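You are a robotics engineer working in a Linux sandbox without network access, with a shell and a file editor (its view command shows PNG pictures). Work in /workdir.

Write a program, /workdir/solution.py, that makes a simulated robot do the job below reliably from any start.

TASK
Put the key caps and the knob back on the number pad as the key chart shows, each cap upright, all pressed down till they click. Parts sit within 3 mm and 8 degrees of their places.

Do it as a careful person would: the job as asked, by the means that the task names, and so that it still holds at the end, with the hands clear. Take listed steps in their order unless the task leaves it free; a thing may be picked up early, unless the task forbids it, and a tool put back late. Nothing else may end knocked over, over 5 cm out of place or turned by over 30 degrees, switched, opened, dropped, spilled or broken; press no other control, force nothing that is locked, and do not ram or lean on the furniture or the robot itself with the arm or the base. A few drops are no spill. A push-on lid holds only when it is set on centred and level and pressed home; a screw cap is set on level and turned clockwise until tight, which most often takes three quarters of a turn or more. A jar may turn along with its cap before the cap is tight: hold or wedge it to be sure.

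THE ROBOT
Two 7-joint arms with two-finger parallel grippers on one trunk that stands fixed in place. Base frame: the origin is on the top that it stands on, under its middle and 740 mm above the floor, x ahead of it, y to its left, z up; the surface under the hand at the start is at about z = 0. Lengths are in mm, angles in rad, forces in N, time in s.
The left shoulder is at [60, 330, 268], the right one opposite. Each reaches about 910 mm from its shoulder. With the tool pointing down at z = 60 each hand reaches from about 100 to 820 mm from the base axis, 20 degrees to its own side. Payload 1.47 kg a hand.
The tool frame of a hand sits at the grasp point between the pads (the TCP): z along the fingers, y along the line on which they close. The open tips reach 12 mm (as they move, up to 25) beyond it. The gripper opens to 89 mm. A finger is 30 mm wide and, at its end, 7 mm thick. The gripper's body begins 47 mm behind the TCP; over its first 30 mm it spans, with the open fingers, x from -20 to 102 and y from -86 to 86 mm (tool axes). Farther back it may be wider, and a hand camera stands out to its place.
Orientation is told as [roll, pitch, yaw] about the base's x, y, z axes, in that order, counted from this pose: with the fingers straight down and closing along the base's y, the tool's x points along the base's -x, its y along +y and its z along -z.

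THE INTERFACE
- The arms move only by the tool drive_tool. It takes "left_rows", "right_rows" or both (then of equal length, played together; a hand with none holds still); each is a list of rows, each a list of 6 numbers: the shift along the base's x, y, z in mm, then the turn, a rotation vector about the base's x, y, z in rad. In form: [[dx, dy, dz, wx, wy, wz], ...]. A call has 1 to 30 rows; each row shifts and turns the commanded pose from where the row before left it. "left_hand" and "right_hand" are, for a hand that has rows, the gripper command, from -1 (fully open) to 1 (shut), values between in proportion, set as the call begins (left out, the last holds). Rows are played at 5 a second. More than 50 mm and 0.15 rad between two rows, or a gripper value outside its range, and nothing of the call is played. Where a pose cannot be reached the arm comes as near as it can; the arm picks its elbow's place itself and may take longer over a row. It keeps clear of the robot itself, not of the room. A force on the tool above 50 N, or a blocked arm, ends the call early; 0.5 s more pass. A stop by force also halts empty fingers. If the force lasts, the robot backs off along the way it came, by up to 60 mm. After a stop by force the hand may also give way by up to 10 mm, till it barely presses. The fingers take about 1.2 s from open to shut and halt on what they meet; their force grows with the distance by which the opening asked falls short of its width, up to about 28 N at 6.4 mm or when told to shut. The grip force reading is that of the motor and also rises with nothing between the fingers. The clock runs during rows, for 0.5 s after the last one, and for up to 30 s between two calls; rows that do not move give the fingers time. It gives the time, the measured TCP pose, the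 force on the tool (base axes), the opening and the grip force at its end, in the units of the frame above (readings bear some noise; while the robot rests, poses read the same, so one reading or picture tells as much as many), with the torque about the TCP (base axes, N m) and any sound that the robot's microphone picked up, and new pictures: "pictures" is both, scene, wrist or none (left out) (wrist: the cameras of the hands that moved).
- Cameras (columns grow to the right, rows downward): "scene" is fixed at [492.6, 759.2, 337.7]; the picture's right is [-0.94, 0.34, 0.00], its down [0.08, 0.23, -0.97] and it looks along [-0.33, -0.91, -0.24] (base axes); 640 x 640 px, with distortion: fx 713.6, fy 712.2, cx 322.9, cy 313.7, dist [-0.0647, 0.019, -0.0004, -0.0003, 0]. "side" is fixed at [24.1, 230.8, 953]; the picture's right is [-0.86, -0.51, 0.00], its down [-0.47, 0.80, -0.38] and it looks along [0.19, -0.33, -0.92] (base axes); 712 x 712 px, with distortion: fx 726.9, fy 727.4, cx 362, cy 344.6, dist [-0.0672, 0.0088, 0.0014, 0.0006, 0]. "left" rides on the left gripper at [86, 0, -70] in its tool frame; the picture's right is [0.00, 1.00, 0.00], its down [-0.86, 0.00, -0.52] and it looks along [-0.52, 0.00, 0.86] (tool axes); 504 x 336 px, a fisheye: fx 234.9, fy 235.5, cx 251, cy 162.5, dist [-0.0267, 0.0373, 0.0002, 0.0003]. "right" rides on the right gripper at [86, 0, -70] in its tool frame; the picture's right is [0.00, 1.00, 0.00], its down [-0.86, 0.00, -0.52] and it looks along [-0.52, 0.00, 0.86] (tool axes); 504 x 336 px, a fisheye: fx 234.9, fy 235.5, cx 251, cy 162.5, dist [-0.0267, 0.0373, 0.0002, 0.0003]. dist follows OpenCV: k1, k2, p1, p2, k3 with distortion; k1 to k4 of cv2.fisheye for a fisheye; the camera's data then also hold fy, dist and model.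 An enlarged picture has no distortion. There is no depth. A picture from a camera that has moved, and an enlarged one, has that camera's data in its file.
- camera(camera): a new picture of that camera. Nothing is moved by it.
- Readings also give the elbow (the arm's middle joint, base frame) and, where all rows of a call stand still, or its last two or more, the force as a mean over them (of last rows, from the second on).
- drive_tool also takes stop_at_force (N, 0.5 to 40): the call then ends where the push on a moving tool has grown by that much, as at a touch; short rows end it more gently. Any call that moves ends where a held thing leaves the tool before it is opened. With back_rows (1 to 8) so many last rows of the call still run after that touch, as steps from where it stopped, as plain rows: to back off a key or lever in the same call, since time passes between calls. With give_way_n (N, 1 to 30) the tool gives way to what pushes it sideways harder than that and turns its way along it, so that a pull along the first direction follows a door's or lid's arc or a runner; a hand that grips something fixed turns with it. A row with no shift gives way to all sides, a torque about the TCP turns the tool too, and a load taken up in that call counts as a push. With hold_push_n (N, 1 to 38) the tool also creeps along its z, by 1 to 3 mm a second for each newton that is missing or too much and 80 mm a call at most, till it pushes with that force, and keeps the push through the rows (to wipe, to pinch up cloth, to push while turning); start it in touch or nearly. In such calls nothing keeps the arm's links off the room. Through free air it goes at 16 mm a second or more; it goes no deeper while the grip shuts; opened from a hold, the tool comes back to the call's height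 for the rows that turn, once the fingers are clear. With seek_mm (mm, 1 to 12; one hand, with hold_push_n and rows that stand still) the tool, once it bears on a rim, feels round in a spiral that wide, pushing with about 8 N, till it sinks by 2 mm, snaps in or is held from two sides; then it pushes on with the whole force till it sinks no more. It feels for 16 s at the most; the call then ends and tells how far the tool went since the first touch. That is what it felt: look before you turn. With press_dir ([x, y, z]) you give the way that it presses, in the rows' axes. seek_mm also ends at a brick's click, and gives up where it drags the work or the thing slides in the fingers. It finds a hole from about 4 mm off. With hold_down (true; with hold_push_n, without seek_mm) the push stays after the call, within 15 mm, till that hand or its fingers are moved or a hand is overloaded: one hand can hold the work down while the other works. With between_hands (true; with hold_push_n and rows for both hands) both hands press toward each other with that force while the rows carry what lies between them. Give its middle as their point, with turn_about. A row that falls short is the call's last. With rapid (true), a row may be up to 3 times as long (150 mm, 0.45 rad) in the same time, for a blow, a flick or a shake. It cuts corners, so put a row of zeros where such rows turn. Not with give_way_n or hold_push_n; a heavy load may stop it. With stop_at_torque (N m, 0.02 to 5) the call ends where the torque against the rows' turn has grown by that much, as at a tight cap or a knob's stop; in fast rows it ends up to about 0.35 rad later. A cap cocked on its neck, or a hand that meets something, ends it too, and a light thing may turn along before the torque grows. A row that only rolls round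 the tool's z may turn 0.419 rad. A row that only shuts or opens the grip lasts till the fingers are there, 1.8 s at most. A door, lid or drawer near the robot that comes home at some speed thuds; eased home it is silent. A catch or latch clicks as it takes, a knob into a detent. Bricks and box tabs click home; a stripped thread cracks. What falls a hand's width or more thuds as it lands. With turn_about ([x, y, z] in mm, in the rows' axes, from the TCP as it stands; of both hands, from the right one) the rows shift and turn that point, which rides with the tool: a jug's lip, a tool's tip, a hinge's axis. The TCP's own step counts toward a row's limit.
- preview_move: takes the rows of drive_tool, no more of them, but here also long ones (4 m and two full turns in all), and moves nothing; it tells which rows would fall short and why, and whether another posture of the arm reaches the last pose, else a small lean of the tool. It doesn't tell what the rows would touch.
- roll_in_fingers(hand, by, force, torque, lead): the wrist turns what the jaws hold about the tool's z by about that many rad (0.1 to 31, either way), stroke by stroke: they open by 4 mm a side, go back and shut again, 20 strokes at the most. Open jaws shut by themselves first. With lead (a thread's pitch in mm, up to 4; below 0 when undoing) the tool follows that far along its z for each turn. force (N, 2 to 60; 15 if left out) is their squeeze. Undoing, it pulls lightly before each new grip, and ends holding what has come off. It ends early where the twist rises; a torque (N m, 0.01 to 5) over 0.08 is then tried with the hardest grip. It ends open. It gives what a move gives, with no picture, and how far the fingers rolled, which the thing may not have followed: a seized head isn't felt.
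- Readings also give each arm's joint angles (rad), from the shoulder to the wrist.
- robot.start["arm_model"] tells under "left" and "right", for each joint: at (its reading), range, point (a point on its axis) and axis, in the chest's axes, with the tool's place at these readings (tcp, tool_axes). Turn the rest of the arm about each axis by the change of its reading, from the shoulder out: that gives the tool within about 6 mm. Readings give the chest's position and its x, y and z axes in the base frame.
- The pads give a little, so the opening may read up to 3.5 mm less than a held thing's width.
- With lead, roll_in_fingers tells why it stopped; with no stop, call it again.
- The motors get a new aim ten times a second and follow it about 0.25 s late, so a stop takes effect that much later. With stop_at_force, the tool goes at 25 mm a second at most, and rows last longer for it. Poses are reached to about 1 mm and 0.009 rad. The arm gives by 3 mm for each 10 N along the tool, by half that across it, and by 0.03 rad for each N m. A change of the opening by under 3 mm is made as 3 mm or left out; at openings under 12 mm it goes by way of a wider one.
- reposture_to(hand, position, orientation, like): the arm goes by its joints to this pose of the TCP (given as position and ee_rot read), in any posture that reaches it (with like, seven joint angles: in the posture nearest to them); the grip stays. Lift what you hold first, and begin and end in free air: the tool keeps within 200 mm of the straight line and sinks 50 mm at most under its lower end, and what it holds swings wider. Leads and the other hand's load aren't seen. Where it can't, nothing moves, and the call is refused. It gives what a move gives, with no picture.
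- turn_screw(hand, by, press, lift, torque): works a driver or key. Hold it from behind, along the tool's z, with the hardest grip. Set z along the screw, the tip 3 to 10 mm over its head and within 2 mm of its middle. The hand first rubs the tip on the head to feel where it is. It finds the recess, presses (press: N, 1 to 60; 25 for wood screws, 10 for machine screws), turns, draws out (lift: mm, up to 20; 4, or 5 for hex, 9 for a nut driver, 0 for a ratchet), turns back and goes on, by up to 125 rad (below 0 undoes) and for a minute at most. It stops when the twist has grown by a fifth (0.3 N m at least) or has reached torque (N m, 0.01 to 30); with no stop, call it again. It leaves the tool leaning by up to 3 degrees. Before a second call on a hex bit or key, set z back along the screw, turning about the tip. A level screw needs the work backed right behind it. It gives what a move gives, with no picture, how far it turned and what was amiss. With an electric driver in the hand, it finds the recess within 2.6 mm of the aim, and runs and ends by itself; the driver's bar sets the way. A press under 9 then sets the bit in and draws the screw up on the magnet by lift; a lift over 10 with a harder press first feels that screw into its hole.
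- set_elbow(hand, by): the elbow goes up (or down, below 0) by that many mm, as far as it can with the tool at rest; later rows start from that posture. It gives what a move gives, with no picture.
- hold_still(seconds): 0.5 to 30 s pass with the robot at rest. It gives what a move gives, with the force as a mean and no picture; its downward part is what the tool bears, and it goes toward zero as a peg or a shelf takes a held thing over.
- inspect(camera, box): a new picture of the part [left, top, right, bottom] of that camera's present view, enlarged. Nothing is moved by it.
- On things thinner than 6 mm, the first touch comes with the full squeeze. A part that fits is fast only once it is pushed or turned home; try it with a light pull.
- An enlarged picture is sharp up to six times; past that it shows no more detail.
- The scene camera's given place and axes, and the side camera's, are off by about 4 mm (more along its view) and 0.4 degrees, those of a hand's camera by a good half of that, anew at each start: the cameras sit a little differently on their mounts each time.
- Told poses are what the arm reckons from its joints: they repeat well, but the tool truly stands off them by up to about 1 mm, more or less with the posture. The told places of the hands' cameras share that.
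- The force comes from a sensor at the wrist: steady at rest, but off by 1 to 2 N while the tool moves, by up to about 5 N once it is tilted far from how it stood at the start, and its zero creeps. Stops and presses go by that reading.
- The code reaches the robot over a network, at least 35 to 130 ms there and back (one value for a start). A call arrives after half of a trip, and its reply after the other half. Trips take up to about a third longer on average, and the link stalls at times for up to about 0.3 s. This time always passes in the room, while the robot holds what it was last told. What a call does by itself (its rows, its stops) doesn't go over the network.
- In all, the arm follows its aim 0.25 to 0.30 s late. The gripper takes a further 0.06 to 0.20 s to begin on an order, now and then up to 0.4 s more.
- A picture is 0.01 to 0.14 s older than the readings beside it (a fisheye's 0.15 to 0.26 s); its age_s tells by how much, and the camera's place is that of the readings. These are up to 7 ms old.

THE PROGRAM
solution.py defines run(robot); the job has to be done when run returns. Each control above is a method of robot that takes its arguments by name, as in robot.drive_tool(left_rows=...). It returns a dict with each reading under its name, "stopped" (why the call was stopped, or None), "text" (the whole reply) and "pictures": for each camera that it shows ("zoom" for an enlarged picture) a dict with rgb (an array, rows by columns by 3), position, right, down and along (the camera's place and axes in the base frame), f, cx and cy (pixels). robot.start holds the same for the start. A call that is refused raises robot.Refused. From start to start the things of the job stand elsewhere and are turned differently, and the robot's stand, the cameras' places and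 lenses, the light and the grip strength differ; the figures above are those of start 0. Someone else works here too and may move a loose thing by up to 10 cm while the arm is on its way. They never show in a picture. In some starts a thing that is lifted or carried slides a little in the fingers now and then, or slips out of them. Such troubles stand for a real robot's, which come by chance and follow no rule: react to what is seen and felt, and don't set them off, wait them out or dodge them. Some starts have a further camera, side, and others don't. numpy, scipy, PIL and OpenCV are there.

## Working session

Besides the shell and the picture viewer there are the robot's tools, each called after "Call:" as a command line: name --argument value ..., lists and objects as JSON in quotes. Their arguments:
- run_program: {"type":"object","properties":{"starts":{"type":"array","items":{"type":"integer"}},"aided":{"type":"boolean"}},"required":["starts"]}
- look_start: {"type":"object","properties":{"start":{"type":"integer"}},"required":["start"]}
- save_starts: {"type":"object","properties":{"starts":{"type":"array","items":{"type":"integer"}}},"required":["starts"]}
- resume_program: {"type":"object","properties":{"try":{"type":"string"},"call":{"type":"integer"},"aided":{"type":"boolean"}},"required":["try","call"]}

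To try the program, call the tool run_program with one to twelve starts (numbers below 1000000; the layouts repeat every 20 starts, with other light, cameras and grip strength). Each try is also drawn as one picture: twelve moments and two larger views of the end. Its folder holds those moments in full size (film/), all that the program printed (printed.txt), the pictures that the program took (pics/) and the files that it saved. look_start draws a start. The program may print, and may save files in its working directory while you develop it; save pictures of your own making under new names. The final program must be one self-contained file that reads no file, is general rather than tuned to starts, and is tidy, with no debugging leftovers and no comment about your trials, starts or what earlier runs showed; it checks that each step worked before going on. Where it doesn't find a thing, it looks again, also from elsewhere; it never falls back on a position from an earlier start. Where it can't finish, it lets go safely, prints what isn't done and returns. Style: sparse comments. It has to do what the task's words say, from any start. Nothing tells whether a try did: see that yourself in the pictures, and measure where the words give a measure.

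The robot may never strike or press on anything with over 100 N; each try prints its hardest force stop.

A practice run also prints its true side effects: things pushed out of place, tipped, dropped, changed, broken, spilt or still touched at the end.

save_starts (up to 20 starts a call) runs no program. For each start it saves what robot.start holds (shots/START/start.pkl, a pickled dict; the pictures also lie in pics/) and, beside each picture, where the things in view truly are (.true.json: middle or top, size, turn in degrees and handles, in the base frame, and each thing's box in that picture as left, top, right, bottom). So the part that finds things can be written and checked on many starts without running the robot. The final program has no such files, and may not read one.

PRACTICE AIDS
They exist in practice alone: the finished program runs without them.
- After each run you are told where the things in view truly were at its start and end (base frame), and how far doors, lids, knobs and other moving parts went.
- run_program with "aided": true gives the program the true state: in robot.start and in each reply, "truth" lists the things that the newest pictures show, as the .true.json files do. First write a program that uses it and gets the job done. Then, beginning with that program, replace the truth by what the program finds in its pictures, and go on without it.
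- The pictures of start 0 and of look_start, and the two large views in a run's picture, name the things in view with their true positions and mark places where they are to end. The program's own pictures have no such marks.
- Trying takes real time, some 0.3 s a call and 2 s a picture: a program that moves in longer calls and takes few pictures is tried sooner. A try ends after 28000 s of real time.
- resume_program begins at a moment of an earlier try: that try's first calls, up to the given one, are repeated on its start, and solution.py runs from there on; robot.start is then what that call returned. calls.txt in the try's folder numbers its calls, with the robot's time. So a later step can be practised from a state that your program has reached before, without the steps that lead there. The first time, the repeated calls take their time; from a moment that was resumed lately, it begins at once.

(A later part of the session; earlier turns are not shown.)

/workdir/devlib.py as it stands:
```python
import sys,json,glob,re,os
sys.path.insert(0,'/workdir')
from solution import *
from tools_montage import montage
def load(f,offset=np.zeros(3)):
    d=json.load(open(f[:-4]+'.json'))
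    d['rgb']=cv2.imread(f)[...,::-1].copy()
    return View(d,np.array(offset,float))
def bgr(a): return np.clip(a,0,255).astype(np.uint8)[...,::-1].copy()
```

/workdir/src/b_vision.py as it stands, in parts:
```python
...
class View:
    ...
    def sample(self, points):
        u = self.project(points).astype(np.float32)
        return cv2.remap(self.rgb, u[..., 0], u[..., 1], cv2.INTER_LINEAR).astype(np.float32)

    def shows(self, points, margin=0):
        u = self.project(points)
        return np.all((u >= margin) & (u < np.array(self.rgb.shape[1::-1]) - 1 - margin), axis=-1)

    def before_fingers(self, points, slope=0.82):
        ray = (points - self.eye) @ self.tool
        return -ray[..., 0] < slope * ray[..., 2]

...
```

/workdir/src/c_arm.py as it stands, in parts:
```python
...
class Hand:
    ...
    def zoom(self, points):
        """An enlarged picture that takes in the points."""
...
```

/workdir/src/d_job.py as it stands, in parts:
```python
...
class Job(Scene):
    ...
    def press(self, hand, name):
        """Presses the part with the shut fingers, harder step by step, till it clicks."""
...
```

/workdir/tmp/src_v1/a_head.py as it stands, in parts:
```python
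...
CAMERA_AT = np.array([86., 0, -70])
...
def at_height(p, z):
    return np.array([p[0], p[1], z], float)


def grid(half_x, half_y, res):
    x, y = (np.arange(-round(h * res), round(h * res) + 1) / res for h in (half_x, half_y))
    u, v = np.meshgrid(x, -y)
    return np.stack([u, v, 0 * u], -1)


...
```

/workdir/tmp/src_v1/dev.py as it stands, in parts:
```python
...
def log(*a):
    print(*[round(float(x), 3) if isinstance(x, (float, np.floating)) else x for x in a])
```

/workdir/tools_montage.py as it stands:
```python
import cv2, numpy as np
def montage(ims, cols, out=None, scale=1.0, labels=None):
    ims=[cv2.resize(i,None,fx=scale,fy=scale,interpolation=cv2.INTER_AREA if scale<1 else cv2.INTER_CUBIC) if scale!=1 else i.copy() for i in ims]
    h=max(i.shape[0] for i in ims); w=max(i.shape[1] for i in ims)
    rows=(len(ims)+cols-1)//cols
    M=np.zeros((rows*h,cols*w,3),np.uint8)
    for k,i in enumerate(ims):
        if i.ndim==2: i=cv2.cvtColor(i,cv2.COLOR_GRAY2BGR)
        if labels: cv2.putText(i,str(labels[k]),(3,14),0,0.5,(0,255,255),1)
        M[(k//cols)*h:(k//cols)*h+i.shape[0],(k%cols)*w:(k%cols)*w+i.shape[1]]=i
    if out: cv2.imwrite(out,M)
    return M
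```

```bash
cd /workdir && cat > brief.sh <<'EOF'
#!/bin/bash
# non-routine lines of the runs given
for d in "$@"; do echo "##### $d"; grep -v -E "^    [0-9A-Za-z+/-]+ [01]\.|heard: snap|^  (table|pad \[|held|set \(0, 0\)|stands [0-9A-Za-z+/-]+ 0.9|press.*True|look .* 0.9|knob held)|^gauge |^== [^ ]+ fit_part (left|right) [0-9]\.|^   route" $d/printed.txt | sed -E 's/array\(//g; s/np\.float(32|64)//g; s/ +/ /g; s/, 14\. \]\)/]/g' | cut -c1-${W:-170}; done
EOF
chmod +x brief.sh; ./brief.sh runs/014_start{1,2,3,4,5,6}
```

```text
##### runs/014_start1
chart 0.868 [443.99 292.96 -1.73 0.51 7.56]
read 0.945 []
found 19 missing [] [[235.46, 108.8 ], [350.8, 44. ]]
pad 0.414 [10, 18] [295.98 89.05 3.7 -1.81]
gauged [-0.5 -0.35 4.14] [296.02 88.34 0. -1.81]
== x fit_part left 10.289 [-0.01 -0.43 0. 2.83 -0. 0.74 -1.87] 1 161.1
 set (1.2, 0) [-0.92 -1.28 25.03] True [-0.72 -0.98 21.13] home 21.3 [ 0.4 0.4 -0.2]
gauged [-0.04 1.03 -3.1 ] [296.38 89.86 0. -1.81]
== - fit_part left 17.421 [ 0.88 0.23 0. 2.12 0. 0.79 -2.01] 1 516.7
== knob fetch left 34.532 [ 0.82 0.66 0. 1.4 -0.18 1.27 -0.68] 0.0 -0.25 767.0
 put down knob [ 395.48 -110.91 17.84]
== knob fit_part left 11.934 [ 0.52 0.45 0.45 1.85 -0.24 0.9 -2.05] 2.5 791.5
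 stands [-0.27 -0.04 0. ]
Not done: []
##### runs/014_start2
chart 0.923 [532.34 66.82 -1.57 0.49 2.14]
read 0.952 []
found 15 missing ['+', 'Enter', '0', 'knob'] [[340.97, 374.33], [369.17, 373.71], [250.33, -25.36], [370.97, -32.97], [ 423.77, -138.55], [ 418.79, -239.87]]
pad 2.558 [18, 10] [305.23 -15.95 0.16 -1.43]
gauged [-0.67 0.43 0.15] [305.6 -15.34 0. -1.43]
TROUBLE Num the grip missed
 now Num ((0.97158206), [203.47, 22.73], (-0.8471736580036346)) [[340.97, 374.33], [369.17, 373.71], [370.97, -32.97], [ 423.77, -138.55], [ 418.79, -239.87], [241.7 , -2
 ['stopped in row 1 (left hand): the held thing left the tool; the commanded pose is now the measured one'] [285.2 -7.5 68.7]
TROUBLE held 2 stopped in row 1 (left hand): the held thing left the tool; the commanded pose is now the measured one [285.2 -7.5 68.7] 11.2
TROUBLE 2 stopped in row 1 (left hand): the held thing left the tool; the commanded pose is now the measured one
 now 2 ((0.9279915), [285.41, -9.35], (-1.4327769606005574)) [[340.97, 374.33], [369.17, 373.71], [ 423.77, -138.55], [ 418.79, -239.87], [243.64, -25.11], [373.57, -35.9
 set (1.2, 0) [ 1.93 0.76 25.03] True [ 1.93 -0.34 22.53] home 21.79 [0.8 0.3 0.9]
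 set (-1.2, 0) [-1.2 0.15 24.73] True [-1.4 -0.56 22.13] home 21.79 [0.4 0.1 1.5]
 set (0, 1.2) [-0.22 -1.46 24.35] True [ 0.09 -1.33 21.65] home 21.79 [0.8 0.5 0.6]
gauged [ 3.42 -0.28 -1.95] [305.95 -15.52 0. -1.42]
== 2 fit_part left 53.583 [ 0.98 -0.02 0. 2.44 0. 0.72 1.12] 2 546.3
 look 2 5 0.641 [277.71 -9.17 14.53] [-7.7 0.18 0. ] -83.425
TROUBLE 2 it is not where it was seen
 now 2 ((0.9301961), [286.35, -8.74], (-1.4840466947710815)) [[340.97, 374.33], [369.17, 373.71], [ 423.77, -138.55], [ 418.79, -239.87], [246.25, -32.44], [242.72, -15.0
== 2 fit_part left 58.575 [ 0.98 -0.02 0. 2.44 0. 0.72 1.07] 2 643.2
 look 2 5 0.64 [277.81 -8.34 14.53] [-8.54 0.4 0. ] -84.107
TROUBLE 2 it is not where it was seen
 now 2 ((0.9294338), [286.45, -8.68], (-1.4833766266228352)) [[340.97, 374.33], [369.17, 373.71], [ 423.77, -138.55], [ 418.79, -239.87], [244.37, -24.9 ], [374.49, -35.6
== 2 fit_part left 58.925 [ 0.98 -0.02 0. 2.44 0. 0.72 1.07] 2 657.6
 look 2 5 0.639 [277.53 -8.57 14.53] [-8.92 0.12 0. ] -84.02
TROUBLE 2 it is not where it was seen
 now 2 ((0.92863184), [286.38, -8.86], (-1.4827920789080802)) [[340.97, 374.33], [369.17, 373.71], [ 423.77, -138.55], [ 418.79, -239.87], [243.24, -18.45], [374.44, -35.
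== 2 fit_part left 57.62 [ 0.98 -0.02 0. 2.44 0. 0.72 1.07] 2 671.9
 look 2 5 0.639 [277.23 -9.2 14.53] [-9.15 -0.34 0. ] -84.164
TROUBLE 2 it is not where it was seen
 now 2 ((0.9313962), [286.57, -8.65], (-1.4821659978019004)) [[340.97, 374.33], [369.17, 373.71], [ 423.77, -138.55], [ 418.79, -239.87], [243.34, -17.71], [242.4 , -14.8
== 2 fit_part left 59.125 [ 0.98 -0.02 0. 2.44 0. 0.72 1.07] 2 685.9
 look 2 5 0.778 [295.84 -6.46 14.53] [9.27 2.19 0. ] -82.124
TROUBLE 2 it is not where it was seen
 now 2 ((0.92853934), [286.38, -8.48], (-1.4813098552208177)) [[340.97, 374.33], [369.17, 373.71], [ 423.77, -138.55], [ 418.79, -239.87], [243.44, -19.43], [374.46, -35.
 reposture off [-0.1 -0. 0. 0.95 0. 2.19 -1.5 ] [ 0.89 -0.01 -0.98 0.95 -0.01 2.19 -1.49]
survey again ['2', '0', '+', 'knob', 'Enter'] [[251.04, -25.45], [370.63, -32.11], [339.06, 364.61], [377.94, 364.11]]
 set (1.2, 0) [ 0.51 -1.13 24.95] True [ 0.11 -1.33 22.05] home 21.609 [1. 0.3 0.9]
 set (-1.2, 0) [-0.4 0.6 24.55] True [-0.3 0.6 21.75] home 21.609 [ 0.9 -0.5 1.3]
 set (0, 1.2) [-1.89 -0.6 24.55] True [-1.29 -0.6 22.05] home 21.609 [1.6 0.6 0.6]
 set (0, -1.2) [ 1.19 0.49 24.65] True [ 1.49 -0.01 22.25] home 21.609 [1.1 0.5 0.5]
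 set (2.3, 0) [ 0.28 -2.15 24.25] True [-0.11 -2.02 22.15] home 21.609 [0.8 0.9 0.5]
 set (-2.3, 0) [-0.79 2.67 25.15] True [-0.89 2.87 23.15] home 21.609 [1. 0.6 0.7]
TROUBLE held 0 it does not go onto its stem [264.9 2.2 59.6] 14.4
 put down 0 [185.92 -4.98 14.76]
TROUBLE 0 it does not go onto its stem
 now 0 (0.9, [185.92, -4.98, 14.76]), (-2.3507902452170866)) [[251.04, -25.45], [370.63, -32.11], [339.06, 364.61], [377.94, 364.11]]
 set (1.2, 0) [ 0.88 -1.39 24.23] True [ 0.38 -1.29 21.93] home 21.489 [0.8 0.3 1.3]
 set (-1.2, 0) [ 0. 0.7 24.54] True [-0.33 0.46 21.84] home 21.489 [1. 0. 1.]
 set (0, 1.2) [-1.02 0.11 24.53] True [-0.92 -0.09 21.93] home 21.489 [1.2 0. 1. ]
 set (0, -1.2) [ 1.2 0.67 24.83] True [ 0.8 0.37 22.03] home 21.489 [1.1 0.1 1. ]
 set (2.3, 0) [-0.11 -2.13 24.43] True [-0.1 -1.8 22.34] home 21.489 [1.1 0.9 0. ]
 set (-2.3, 0) [ 0.39 3.07 24.73] True [ 0.39 2.97 23.23] home 21.489 [1.3 0.2 0.3]
TROUBLE held 0 it does not go onto its stem [265.9 2.9 59.8] 14.4
 put down 0 [184.89 9.41 14.84]
TROUBLE 0 it does not go onto its stem
 now 0 ((0.9793774), [185.12, 9.67], (-0.781701040614293)) [[370.63, -32.11], [339.06, 364.61], [377.94, 364.11], [250.62, -26.13], [303.84, -46.63]]
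 set (1.2, 0) [ 0.45 -1.19 25.03] True [ 0.55 -1.09 21.83] home 21.3 [1. 0.5 0.3]
 set (-1.2, 0) [-0. 0.98 24.33] True [-0. 0.68 21.53] home 21.3 [1.1 0.2 1.1]
 set (0, 1.2) [-0.96 0.35 24.23] True [-0.56 0.05 21.23] home 21.3 [1.6 0.7 1.1]
 stands [ 0.13 -0.36 -0. ]
Not done: ['2']
##### runs/014_start3
chart 0.906 [493.05 97.49 -1.44 0.51 1.64]
read 0.959 []
found 19 missing [] [[340.23, 378.63], [268.99, 314.4 ], [288.57, 24.39], [406.17, -30.87]]
pad 3.351 [10, 18] [350.12 7.03 -5.61 -1.76]
gauged [ 4.71 0.64 -4.04] [348.23 4.72 0. -1.76]
 set (1.2, 0) [-0.57 -0.95 23.83] True [-0.05 -0.14 20.34] home 21.692 [0.3 2.4 1.4]
 reposture off [ 1.13 -0.02 0. 2.44 -0. 0.72 1.63] [ 0.84 -0.02 0.28 2.44 0.01 0.72 1.62]
 reposture off [ 0.88 -0.03 0. 2.45 -0. 0.72 1.08] [ 1.21 -0.03 -0.33 2.45 -0.01 0.72 1.09]
 reposture off [ 0.81 -0.03 0. 2.45 -0. 0.72 -1.08] [ 1.14 -0.03 -0.33 2.44 -0.01 0.72 -1.07]
gauged [ 1.9 0.88 -3.09] [351.17 5.68 0. -1.76]
 ['stopped in row 8 (right hand): the held thing left the tool; the commanded pose is now the measured one'] [206.8 108.1 80.3]
TROUBLE held 4 stopped in row 8 (right hand): the held thing left the tool; the commanded pose is now the measured one [206.8 108.1 80.3] 12.3
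TROUBLE 4 stopped in row 8 (right hand): the held thing left the tool; the commanded pose is now the measured one
 now 4 ((0.98635495), [196.44, 184.8 ], (-1.061474842093456)) [[340.23, 378.63], [268.99, 314.4 ], [406.17, -30.87], [288.85, 24.09]]
 ['stopped in row 19 (right hand): the held thing left the tool; the commanded pose is now the measured one'] [311.5 2.6 80.2]
TROUBLE held Del stopped in row 19 (right hand): the held thing left the tool; the commanded pose is now the measured one [311.5 2.6 80.2] 12.3
TROUBLE Del stopped in row 19 (right hand): the held thing left the tool; the commanded pose is now the measured one
 now Del None [[340.23, 378.63], [268.99, 314.4 ], [289.88, 20.91], [338.82, -21.5 ]]
== 6 fit_part right 41.466 [ 1.34 0.38 0. 1.9 -0. 0.86 2.3 ] 3 700.2
TROUBLE held 6 stopped in row 2 (right hand): the force on the tool changed by as much as was asked; the commanded pose now lies on the row's line, as far along as the to
 put down 6 [349.79 -94.48 14.15]
TROUBLE 6 stopped in row 2 (right hand): the force on the tool changed by as much as was asked; the commanded pose now lies on the row's line, as far along as the tool go
 now 6 (0.9, [349.79, -94.48, 14.15]), (3.1396624028624007)) [[340.23, 378.63], [289.88, 20.91], [338.82, -21.5 ], [281.25, 312.29]]
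 look 4 None 0.0 [196.44 184.8 14.06] [0. 0. 0.] -60.818
TROUBLE 4 it is not where it was seen
 now 4 None [[340.23, 378.63], [289.88, 20.91], [338.82, -21.5 ], [279.95, 312.22]]
TROUBLE 6 the fingers did not get down beside it
 now 6 ((0.99387264), [352.32, -93.93], (3.14044966591311)) [[340.23, 378.63], [279.95, 312.22], [290.38, 22.56], [408.06, -30.96]]
== 4 fit_part right 29.553 [ 0.64 -0.07 0. 2.49 -0. 0.72 -2.46] 3 776.3
 stands None
TROUBLE knob it does not stand on its stem
 now knob None [[340.23, 378.63], [279.95, 312.22], [290.38, 22.56], [ 527.59, -194.33]]
survey again [] [[ 525.97, -195.53], [11.95, 13.06], [291.33, 24.22], [295.21, -0.51], [341.76, 368.92], [276.92, 299.33], [271.03, 306.51]]
survey again [] [[356.68, 372.7 ], [370.36, 374.14], [280.5 , 312.16], [275.94, 304.48], [287.02, 22.46], [ 28.54, -398.99]]
survey again [] [[350.41, 375.03], [261.29, 296.45], [266.99, 304.18], [287.46, 18.47]]
Not done: ['Del', 'knob']
##### runs/014_start4
chart it found no way there; nothing moved
chart 0.918 [443.49 -4.12 -1.53 0.5 4.49]
read 0.959 []
found 18 missing ['knob'] [[351.21, 376.01], [374.93, 365.16], [202.6 , -13.87], [329.87, -34.7 ]]
pad 1.305 [18, 10] [265.52 -15. 1.65 -1.48]
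gauged [ 1.01 -1. 2.21] [265.01 -16.49 0. -1.48]
gauged [ 1.34 0.67 -0.29] [264.03 -16.83 0. -1.48]
survey again [] [[200.79, -18.67], [327.35, -37.01], [ 6.94, 17.13], [337.74, 375.79]]
survey again [] [[357.35, 375.05], [370.47, 376.43], [279.51, 304.33], [276.4 , 306.67], [ 33.8 , -396.51]]
survey again [] [[337.81, 371.2 ], [262.59, 315.06], [267.39, 306.59], [326.47, -37.38]]
Not done: ['knob']
##### runs/014_start5
chart 0.856 [462.18 160.93 -1.67 0.51 6.36]
read 0.955 []
found 17 missing ['+', 'Enter'] [[ 6.94, 20. ], [209.82, 117.82], [317.27, 45.94], [ 366.33, -127.39], [ 261.99, -149.28]]
 above [ 70. -313. 290.] left the camera cannot get there
pad 7.468 [0, 0] [ 74.67 -317.08 0. 0.85]
 reposture off [-0.1 -0. 0. 0.95 0. 2.19 -1.5 ] [ 1.37 -0.01 -1.45 0.95 -0.01 2.19 -1.49]
 reposture off [-0.26 -0.46 0. 2.15 0.21 1.64 -2.32] [ 0.85 -0.13 -0.96 1.36 0.07 2.04 -1.7 ]
 above [ 330. -300. 430.] right stopped (right hand): the arm was blocked; the commanded pose is now the measured one
survey again ['6', '4', 'Del', '8', 'x', '9', '/', '2', 'Num', '3', '1', 'Esc', '7', 'knob', '5', '-', '0'] [[ 368.02, -125.82], [ 264.89, -147.29], [218.55, 113.01], [31
pad 2.841 [10, 18] [270.81 93.55 -3.15 -1.92]
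 reposture off [ 1.06 0.05 0. 2.35 -0. 0.74 -1.07] [ 0.8 0.06 0.26 2.35 -0.03 0.74 -1.05]
gauged [ 3.94 -1.97 -1.03] [267.46 94.54 0. -1.92]
 set (1.2, 0) [ 1.55 -0.76 24.82] True [ 0.78 -0.74 22.03] home 21.3 [-0.6 0.2 0.4]
 set (-1.2, 0) [-1.25 -0.16 24.42] True [-0.95 0.24 19.42] home 21.3 [-0.1 0. 0.4]
 ['stopped in row 4 (right hand): the held thing left the tool; the commanded pose is now the measured one'] [292.8 233.4 79.9]
TROUBLE held x stopped in row 4 (right hand): the held thing left the tool; the commanded pose is now the measured one [292.8 233.4 79.9] 12.7
TROUBLE x stopped in row 4 (right hand): the held thing left the tool; the commanded pose is now the measured one
 now x ((0.96580803), [289.04, 230.19], (-0.986244314369543)) [[ 368.02, -125.82], [ 264.89, -147.29], [319.18, 48.84], [148.39, 228.76], [110.49, 197.73]]
== 4 fit_part right 21.173 [ 1.59 0.36 0. 1.93 -0. 0.85 1.49] 0 621.6
TROUBLE 4 it found no way there; nothing moved
 now 4 ((0.9735681), [ 49.11, 205.68], (1.6610426115702994)) [[ 368.02, -125.82], [ 264.89, -147.29], [319.18, 48.84], [ 28.93, 273.19]]
== 4 fit_part right 20.171 [ 1.59 0.36 0. 1.94 -0. 0.85 1.5 ] 0 631.8
TROUBLE 4 it found no way there; nothing moved
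 now 4 ((0.97460884), [ 49.1 , 205.89], (1.6605387703594274)) [[ 368.02, -125.82], [ 264.89, -147.29], [319.18, 48.84], [ 29.68, 272.78]]
== 4 fit_part right 20.465 [ 1.59 0.36 0. 1.93 -0. 0.85 1.5 ] 0 643.4
TROUBLE 4 it found no way there; nothing moved
 now 4 ((0.9733505), [ 49.17, 205.84], (1.6612138366092575)) [[ 368.02, -125.82], [ 264.89, -147.29], [319.18, 48.84], [ 27.6 , 274.08]]
== 4 fit_part right 20.407 [ 1.59 0.36 0. 1.93 -0. 0.85 1.5 ] 0 654.9
TROUBLE 4 it found no way there; nothing moved
 now 4 ((0.97458875), [ 49.19, 205.92], (1.660346484932501)) [[ 368.02, -125.82], [ 264.89, -147.29], [319.18, 48.84], [ 28.87, 273.47]]
== 4 fit_part right 20.528 [ 1.59 0.36 0. 1.93 -0. 0.85 1.5 ] 0 666.6
TROUBLE 4 it found no way there; nothing moved
 now 4 ((0.973847), [ 49.14, 206.06], (1.6595129709861804)) [[ 368.02, -125.82], [ 264.89, -147.29], [319.18, 48.84], [ 28.93, 273.36]]
== 4 fit_part right 20.705 [ 1.59 0.36 0. 1.93 -0. 0.85 1.5 ] 0 678.0
TROUBLE 4 it found no way there; nothing moved
 now 4 ((0.9742439), [ 48.71, 206.11], (1.6602124644565541)) [[ 368.02, -125.82], [ 264.89, -147.29], [319.18, 48.84], [ 28.85, 273.31]]
 ['stopped in row 9 (right hand): the held thing left the tool; the commanded pose is now the measured one'] [346.7 -4.9 79.5]
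TROUBLE held knob stopped in row 9 (right hand): the held thing left the tool; the commanded pose is now the measured one [346.7 -4.9 79.5] 10.0
TROUBLE knob stopped in row 9 (right hand): the held thing left the tool; the commanded pose is now the measured one
 now knob None [[ 264.89, -147.29], [ 28.85, 273.31], [313.13, 49.67], [ 364.63, -126.66]]
survey again ['4', 'knob'] [[214.37, 107.29], [319.69, 44.16], [ 366.62, -127.68], [ 262.28, -149.57]]
gauged [ 1.08 -0.62 1.4 ] [268.96 92.67 0. -1.92]
 stands [ 1.42 0.39 -0. ]
survey again ['4'] [[227.19, 403.49], [ 367.32, -129.09], [ 263.3 , -150.99]]
Not done: ['4', '+', 'Enter']
##### runs/014_start6
chart 0.926 [486.62 28.34 -1.5 0.5 3.7 ]
read 0.962 []
found 19 missing [] [[352.91, 375.05], [371.11, 373.23], [354.2, -25.5], [489.48, -55.69]]
pad 0.594 [10, 18] [293.85 4.28 1.73 -1.66]
gauged [-1.72 1.28 1.78] [294.93 5.82 0. -1.66]
TROUBLE Esc the grip missed
 now Esc ((0.9911006), [444.08, 10.27], (-2.321402176469042)) [[352.91, 375.05], [371.11, 373.23], [347.69, -25.99], [491.42, -62.06]]
 ['stopped in row 8 (left hand): the held thing left the tool; the commanded pose is now the measured one'] [334.2 -84.2 80.2]
TROUBLE held - stopped in row 8 (left hand): the held thing left the tool; the commanded pose is now the measured one [334.2 -84.2 80.2] 12.8
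TROUBLE - stopped in row 8 (left hand): the held thing left the tool; the commanded pose is now the measured one
 now - ((0.99042827), [ 338.96, -111.11], (-0.9161075118685689)) [[352.91, 375.05], [371.11, 373.23], [491.42, -62.06], [236.62, 4.54], [353.35, -24.7 ]]
gauged [-0.22 -0.7 -1.85] [298.03 8.14 0. -1.68]
 reposture off [ 0.44 0.02 0. 2.39 -0. 0.73 -1.91] [ 0.81 0.02 -0.37 2.39 0.02 0.73 -1.93]
 stands [1.62 0.6 0. ]
Not done: []
```

```bash
cd /workdir && python3 - <<'EOF'
from devlib import *
ims=[];labs=[]
for s in range(1,7):
    fs=sorted(glob.glob(f'runs/014_start{s}/pics/*zoom.png'))
    for f in [fs[0],fs[5],fs[8],fs[9]]:
        ims.append(cv2.imread(f)); labs.append(f'{s} {f[-12:-9]}')
montage(ims,6,'tmp/m.png',0.5,labs)
EOF
```

```text
(no output)
```

View /workdir/tmp/m.png

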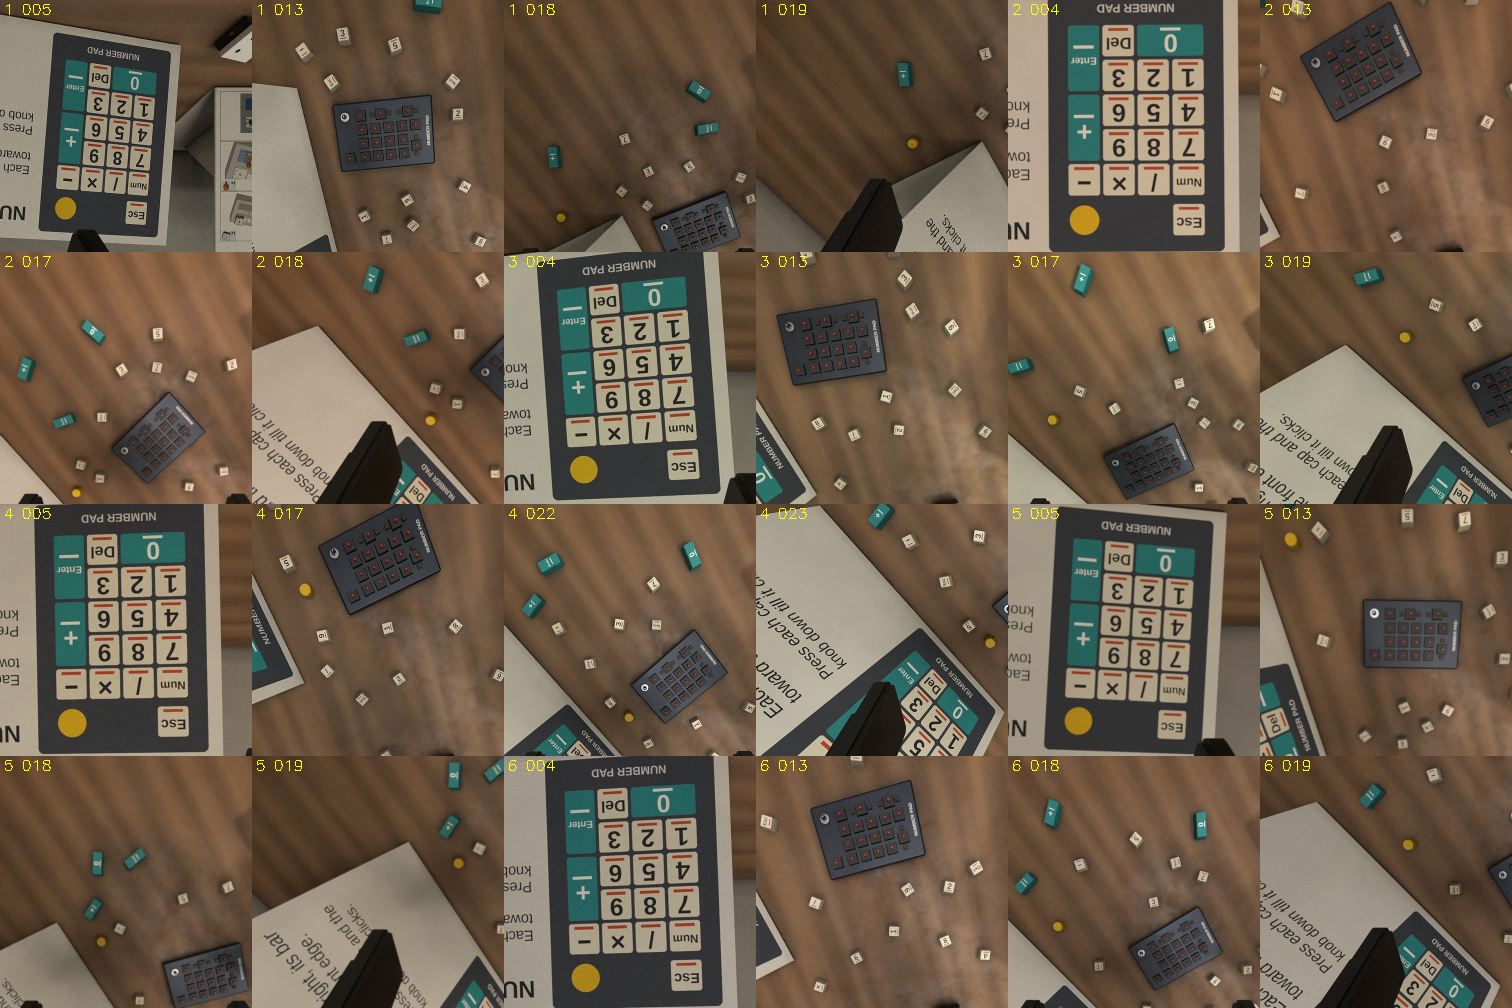

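```bash
cd /workdir && for s in 2 3 5 6; do grep -B7 "\['stopped in row.*left the tool" runs/014_start$s/printed.txt | grep -E "table|held|set|left the|^==" | cut -c1-170; echo; done; python3 - <<'EOF'
import re,glob,numpy as np
for f in sorted(glob.glob('/workdir/runs/01[34]_start*/printed.txt')):
    t=open(f).read()
    z=[float(x) for x in re.findall(r'z err (\S+)',t)]
    H=re.findall(r'held (\S+) (\S+) \[(.*?)\] was \[(.*?)\] free \S+ \[(.*?)\] \[(.*?)\] gap (\S+)',t)
    d=np.array([np.r_[np.array(h[2].split(),float)-np.array(h[3].split(),float),np.array(h[5].split(),float),float(h[6])] for h in H])
    np.set_printoptions(precision=1,suppress=True,linewidth=200)
    print(f[14:24],'zerr max',max(z),'n',len(z)); print('  dx',d[:,0]); print('  tilt',np.hypot(d[:,3],d[:,4])); print('  gap',d[:,6])
EOF
```

```text
== 2 fit_part left 1.188 [ 1.35 -0.09  0.    2.52  0.    0.72  1.03] 1 380.8
  table 0.436 z err 0.051 1 xy [-0.46  0.01]
  held 2 0.972 [ 0.52  0.84 21.96] was [ 0.43 -0.04 21.96] free 0.973 [ 1.59  0.83 20.8 ] [ 0.21 -0.69 -0.05] gap 14.4
    ['stopped in row 1 (left hand): the held thing left the tool; the commanded pose is now the measured one'] [285.2  -7.5  68.7]

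  table 0.059 z err 0.029 0 xy [ 0.8  -0.24]
    ['stopped in row 8 (right hand): the held thing left the tool; the commanded pose is now the measured one'] [206.8 108.1  80.3]
TROUBLE held 4 stopped in row 8 (right hand): the held thing left the tool; the commanded pose is now the measured one [206.8 108.1  80.3] 12.3
TROUBLE 4 stopped in row 8 (right hand): the held thing left the tool; the commanded pose is now the measured one
== Del fit_part right 2.155 [ 1.25  0.18  0.    2.18 -0.    0.78 -0.83] 2 666.5
  table 0.079 z err 0.009 2 xy [0.23 0.25]
    ['stopped in row 19 (right hand): the held thing left the tool; the commanded pose is now the measured one'] [311.5   2.6  80.2]

  set (0, 0) [ 0.47  0.33 24.53] True [-0.    0.05 19.64] home 21.487 [ 0.1 -0.3  0.5]
== x fit_part right 1.104 [ 1.18  0.58  0.    1.58 -0.    0.98  1.02] 2 175.8
  table 0.14 z err 0.148 4 xy [ 0.15 -0.28]
    ['stopped in row 4 (right hand): the held thing left the tool; the commanded pose is now the measured one'] [292.8 233.4  79.9]
== 4 fit_part right 20.705 [ 1.59  0.36  0.    1.93 -0.    0.85  1.5 ] 0 678.0
== knob fit_part right 1.359 [ 0.66  0.    0.    2.41 -0.    0.73 -2.48] 3.0 689.3
  table 0.479 z err 0.206 1 xy [-0.34  0.49]
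    ['stopped in row 9 (right hand): the held thing left the tool; the commanded pose is now the measured one'] [346.7  -4.9  79.5]

  set (0, 0) [ 0.16 -0.1  25.14] True [ 0.1  -0.3  20.34] home 21.3 [ 0.5 -0.3 -0.2]
== - fit_part left 1.538 [ 1.08  0.58  0.    1.59 -0.    0.97  0.71] 1 138.2
  table -0.456 z err -0.056 0 xy [ 0.08 -0.17]
    ['stopped in row 8 (left hand): the held thing left the tool; the commanded pose is now the measured one'] [334.2 -84.2  80.2]

013_start0 zerr max 0.294 n 24
  dx [ 0.5 -0.1 -0.  -0.2  0.5 -1.5 -1.3  0.9  0.7 -0.2  0.3  1.8 -2.  -1.7 -1.2  0.2 -1.2 -0.2]
  tilt [0.6 1.1 1.1 0.8 1.7 1.1 0.2 0.6 0.6 0.6 0.1 0.1 0.4 0.4 0.9 0.7 0.7 1.2]
  gap [14.8 14.8 14.4 14.4 14.8 14.8 14.8 14.8 14.8 14.8 14.8 14.4 14.8 14.8 14.8 14.8 14.8 14.8]
014_start1 zerr max 0.244 n 19
  dx [-0.6 -1.   0.3 -0.7  1.3  0.5 -1.4 -1.1  0.7 -0.9 -1.3 -0.2 -0.1 -1.3  1.1  0.2 -2.4  1.5]
  tilt [0.6 0.9 1.8 0.5 2.  0.7 1.  0.4 0.5 0.9 1.2 0.3 0.5 2.7 0.7 0.6 0.9 1. ]
  gap [14.4 14.4 14.8 14.8 14.4 14.8 14.4 14.8 14.4 14.8 14.4 14.4 14.8 14.8 14.4 14.8 14.8 14.8]
014_start2 zerr max 0.551 n 22
  dx [-0.3 -0.5 -0.1 -0.4 -0.1 -0.2  0.6 -0.7 -1.8  0.1 -0.9 -1.2 -0.2  0.1 -1.4  0.2 -0.   0.8  0.4  0. ]
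  tilt [0.9 0.1 1.3 0.9 0.9 0.7 1.2 0.9 1.7 0.7 0.7 0.7 0.1 1.2 0.2 0.5 0.2 0.7 0.8 0.9]
  gap [14.4 14.4 14.8 14.4 14.8 14.8 14.8 14.8 14.4 14.4 14.4 14.8 14.8 14.4 14.8 14.4 14.4 14.4 14.4 14.4]
014_start3 zerr max 0.24 n 21
  dx [ 0.4 -0.5 -1.8 -0.9 -0.9  0.8 -1.2  0.2 -0.4 -0.7  0.9 -0.7 -0.8 -0.7 -0.3 -1.3  1.2  0.8]
  tilt [0.5 1.3 0.7 0.9 1.4 0.5 0.8 0.5 0.4 1.  0.4 0.4 0.5 0.3 0.6 1.1 1.5 1.6]
  gap [14.3 14.3 14.8 14.8 14.3 14.3 14.8 14.8 14.3 14.8 14.3 14.3 14.8 14.8 14.8 14.8 14.3 14.3]
014_start4 zerr max 0.444 n 18
  dx [-0.1 -0.6 -0.8 -0.1  0.4 -0.   0.4  0.1  0.4  0.2  0.4  0.5 -0.1  1.1 -0.3 -0.4 -2.4 -1.2]
  tilt [0.4 0.9 0.7 0.3 0.4 0.5 0.5 0.5 0.5 0.3 0.6 0.5 0.2 0.2 0.7 0.7 0.6 1.9]
  gap [14.8 14.4 14.4 14.8 14.8 14.4 14.4 14.4 14.4 14.8 14.4 14.4 14.4 14.4 14.8 14.4 14.8 14.4]
014_start5 zerr max 0.248 n 18
  dx [ 0.3 -1.5  1.4  1.6 -1.4  2.2 -2.2 -0.8 -2.5  1.7  2.4  1.8  0.   1.5 -0.7]
  tilt [0.9 0.5 0.6 1.  0.5 1.1 0.7 0.6 0.7 0.6 0.5 0.6 0.4 1.  0.5]
  gap [14.3 14.3 14.3 14.9 14.3 14.9 14.3 14.9 14.9 14.9 14.9 14.9 14.9 14.9 14.3]
014_start6 zerr max 0.244 n 21
  dx [-1.  -0.2  0.1  0.2 -1.2 -1.5  0.3 -0.6 -0.6 -0.5 -0.3 -0.7  0.7 -0.5 -1.  -0.8 -2.4  1.1]
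  tilt [0.3 1.2 0.7 2.3 0.7 0.9 0.1 0.7 0.9 0.1 0.4 1.2 1.7 0.4 1.1 0.8 0.4 1.1]
  gap [14.4 14.4 14.4 14.4 14.8 14.8 14.8 14.4 14.8 14.8 14.4 14.8 14.8 14.4 14.8 14.8 14.4 14.8]
```

```bash
cd /workdir && cat > drops.py <<'EOF'
# montage of the pictures following each drop
import sys
from devlib import *
ims=[];labs=[]
for d in sys.argv[1:]:
    t=open(d+'/printed.txt').read()
    P=[np.array(m.split(),float) for m in re.findall(r"left the tool.*?'\] \[(.*?)\]",t)]
    fs=sorted(glob.glob(d+'/pics/*zoom.png')); V=[load(f) for f in fs]
    for p in P:
        i=int(np.argmin([np.linalg.norm(v.eye-v.tool@CAMERA_AT-p)-0.001*k for k,v in enumerate(V)]))
        for k in range(i,min(i+5,len(fs))):
            ims.append(cv2.imread(fs[k])); labs.append(d[-7:]+' '+fs[k][-12:-9])
montage(ims,5,'tmp/m.png',0.55,labs)
EOF
python3 drops.py runs/014_start{2,3,5,6}
```

```text
(no output)
```

View /workdir/tmp/m.png

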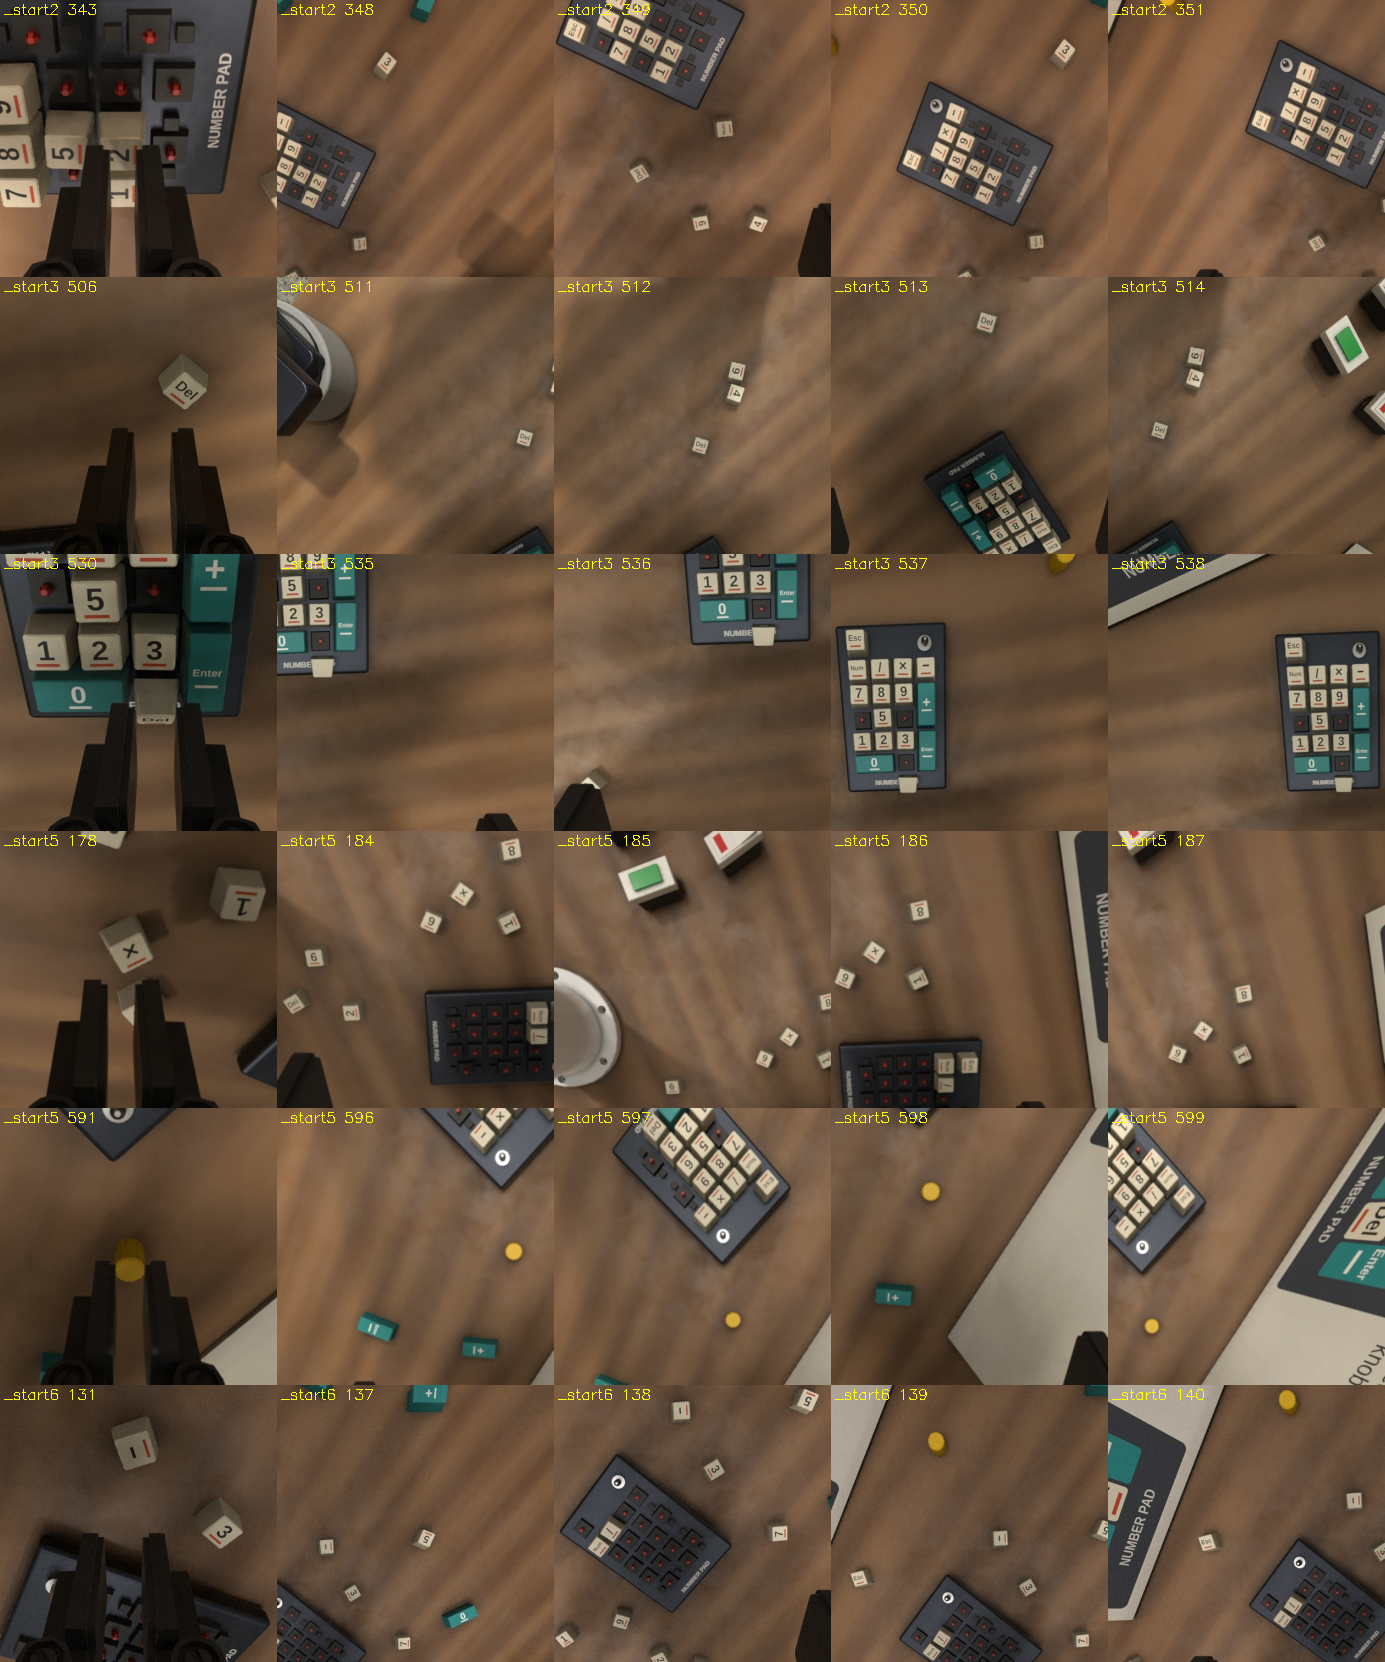

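```bash
cd /workdir && cat > tmp/t4.py <<'EOF'
from devlib import *
import pickle
np.set_printoptions(precision=2,suppress=True,linewidth=220)
def ch(c):
    l=np.log(np.asarray(c)+3.); return np.array([l[...,0]-l[...,1],l[...,2]-l[...,1],l[...,1]]).T
for d in ['runs/013_start0']+[f'runs/014_start{s}' for s in range(1,7)]:
    s=int(d.split('start')[1]); _,things=pickle.load(open(f'tmp/lay{s}.pkl','rb'))
    fs=sorted(glob.glob(d+'/pics/*zoom.png'))[1:12]
    out={}; W=[]
    for f in fs:
        v=load(f)
        for t in things.values():
            c=np.array(t['centre']); top=at_height(c,14)
            if not v.shows(top,30) or not v.before_fingers(top): continue
            ring=v.sample((np.array([[np.cos(a),np.sin(a),0] for a in np.linspace(0,6.28,60)])*(100 if 'pad' in t['name'] else 28)+top)[None])[0]
            ring=ring[ring.sum(1)>0]
            w=np.median(ch(ring),0); W.append(w)
            r={'number pad':30,'volume knob':3,'key cap':5,'long key cap':5}.get(t['name'])
            if r is None: continue
            p=v.sample(grid(r,r,2)+top).reshape(-1,3)
            if t['name']=='key cap': p=p[p[:,1]>np.percentile(p[:,1],60)]
            if t['name']=='long key cap': p=p[p[:,0]<np.percentile(p[:,0],40)]
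            out.setdefault(t['name'],[]).append(np.median(ch(p),0)-w)
    W=np.array(W); print(d,'wood',np.median(W,0),W.min(0),W.max(0))
    for n,a in out.items(): a=np.array(a); print('   ',n.ljust(14),np.median(a,0),a.min(0),a.max(0))
EOF
python3 - < tmp/t4.py
```

```text
runs/013_start0 wood [ 0.29 -0.28  4.7 ] [ 0.26 -0.34  4.14] [ 0.32 -0.22  4.89]
    key cap        [-0.25  0.12  0.75] [-0.3   0.08  0.65] [-0.17  0.2   0.85]
    number pad     [-0.22  0.25 -0.15] [-0.23  0.25 -0.34] [-0.22  0.26 -0.14]
    volume knob    [-0.01 -1.04  0.65] [-0.08 -1.12  0.64] [-0.01 -1.03  0.67]
    long key cap   [-0.95  0.24  0.38] [-0.97  0.24  0.38] [-0.93  0.24  0.38]
runs/014_start1 wood [ 0.25 -0.28  4.34] [ 0.22 -0.39  3.92] [ 0.3  -0.23  4.57]
    key cap        [-0.18  0.12  0.83] [-0.21  0.08  0.73] [-0.16  0.16  0.95]
    number pad     [-0.23  0.26 -0.21] [-0.24  0.24 -0.28] [-0.22  0.28 -0.14]
    volume knob    [-0.04 -1.03  0.76] [-0.04 -1.14  0.64] [-0.04 -1.02  0.77]
    long key cap   [-1.1   0.27  0.32] [-1.1   0.27  0.32] [-1.1   0.28  0.33]
runs/014_start2 wood [ 0.31 -0.31  4.48] [ 0.26 -0.38  4.09] [ 0.35 -0.25  4.66]
    key cap        [-0.21  0.14  0.77] [-0.24  0.08  0.67] [-0.16  0.2   0.91]
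    number pad     [-0.24  0.28 -0.4 ] [-0.25  0.25 -0.45] [-0.23  0.3  -0.28]
    volume knob    [-0.06 -1.16  0.76] [-0.06 -1.16  0.76] [-0.06 -1.16  0.76]
    long key cap   [-1.08  0.27  0.44] [-1.1   0.26  0.43] [-0.97  0.28  0.44]
runs/014_start3 wood [ 0.24 -0.31  4.51] [ 0.19 -0.36  4.23] [ 0.27 -0.25  4.88]
    key cap        [-0.19  0.14  0.79] [-0.22  0.09  0.67] [-0.15  0.19  0.91]
    number pad     [-0.25  0.3  -0.54] [-0.27  0.26 -0.66] [-0.23  0.33 -0.43]
    volume knob    [-0.04 -0.99  0.61] [-0.04 -1.    0.61] [-0.04 -0.99  0.62]
    long key cap   [-0.89  0.21  0.34] [-1.15  0.21  0.34] [-0.88  0.3   0.47]
runs/014_start4 wood [ 0.24 -0.27  4.42] [ 0.21 -0.33  4.16] [ 0.27 -0.22  4.66]
    key cap        [-0.19  0.13  0.82] [-0.21  0.08  0.7 ] [-0.15  0.17  0.94]
    number pad     [-0.25  0.28 -0.14] [-0.25  0.27 -0.44] [-0.24  0.28 -0.14]
    volume knob    [-0.01 -0.9   0.69] [-0.03 -0.95  0.67] [ 0.   -0.86  0.7 ]
    long key cap   [-1.03  0.26  0.33] [-1.07  0.25  0.31] [-0.98  0.28  0.35]
runs/014_start5 wood [ 0.27 -0.3   4.38] [ 0.24 -0.36  4.04] [ 0.31 -0.25  4.6 ]
    key cap        [-0.19  0.12  0.79] [-0.23  0.09  0.69] [-0.16  0.19  0.9 ]
    number pad     [-0.24  0.28 -0.23] [-0.25  0.27 -0.23] [-0.24  0.29 -0.23]
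    volume knob    [-0.01 -1.03  0.68] [-0.04 -1.15  0.66] [-0.   -1.02  0.72]
    long key cap   [-0.9   0.24  0.39] [-0.92  0.23  0.37] [-0.89  0.25  0.41]
runs/014_start6 wood [ 0.25 -0.25  4.51] [ 0.21 -0.33  4.08] [ 0.28 -0.19  4.73]
    key cap        [-0.19  0.12  0.78] [-0.22  0.07  0.68] [-0.15  0.18  0.87]
    number pad     [-0.25  0.29 -0.27] [-0.25  0.27 -0.37] [-0.23  0.29 -0.24]
    volume knob    [-0.03 -0.99  0.62] [-0.03 -1.    0.62] [-0.03 -0.99  0.62]
    long key cap   [-0.91  0.22  0.37] [-1.15  0.2   0.36] [-0.91  0.28  0.39]
```

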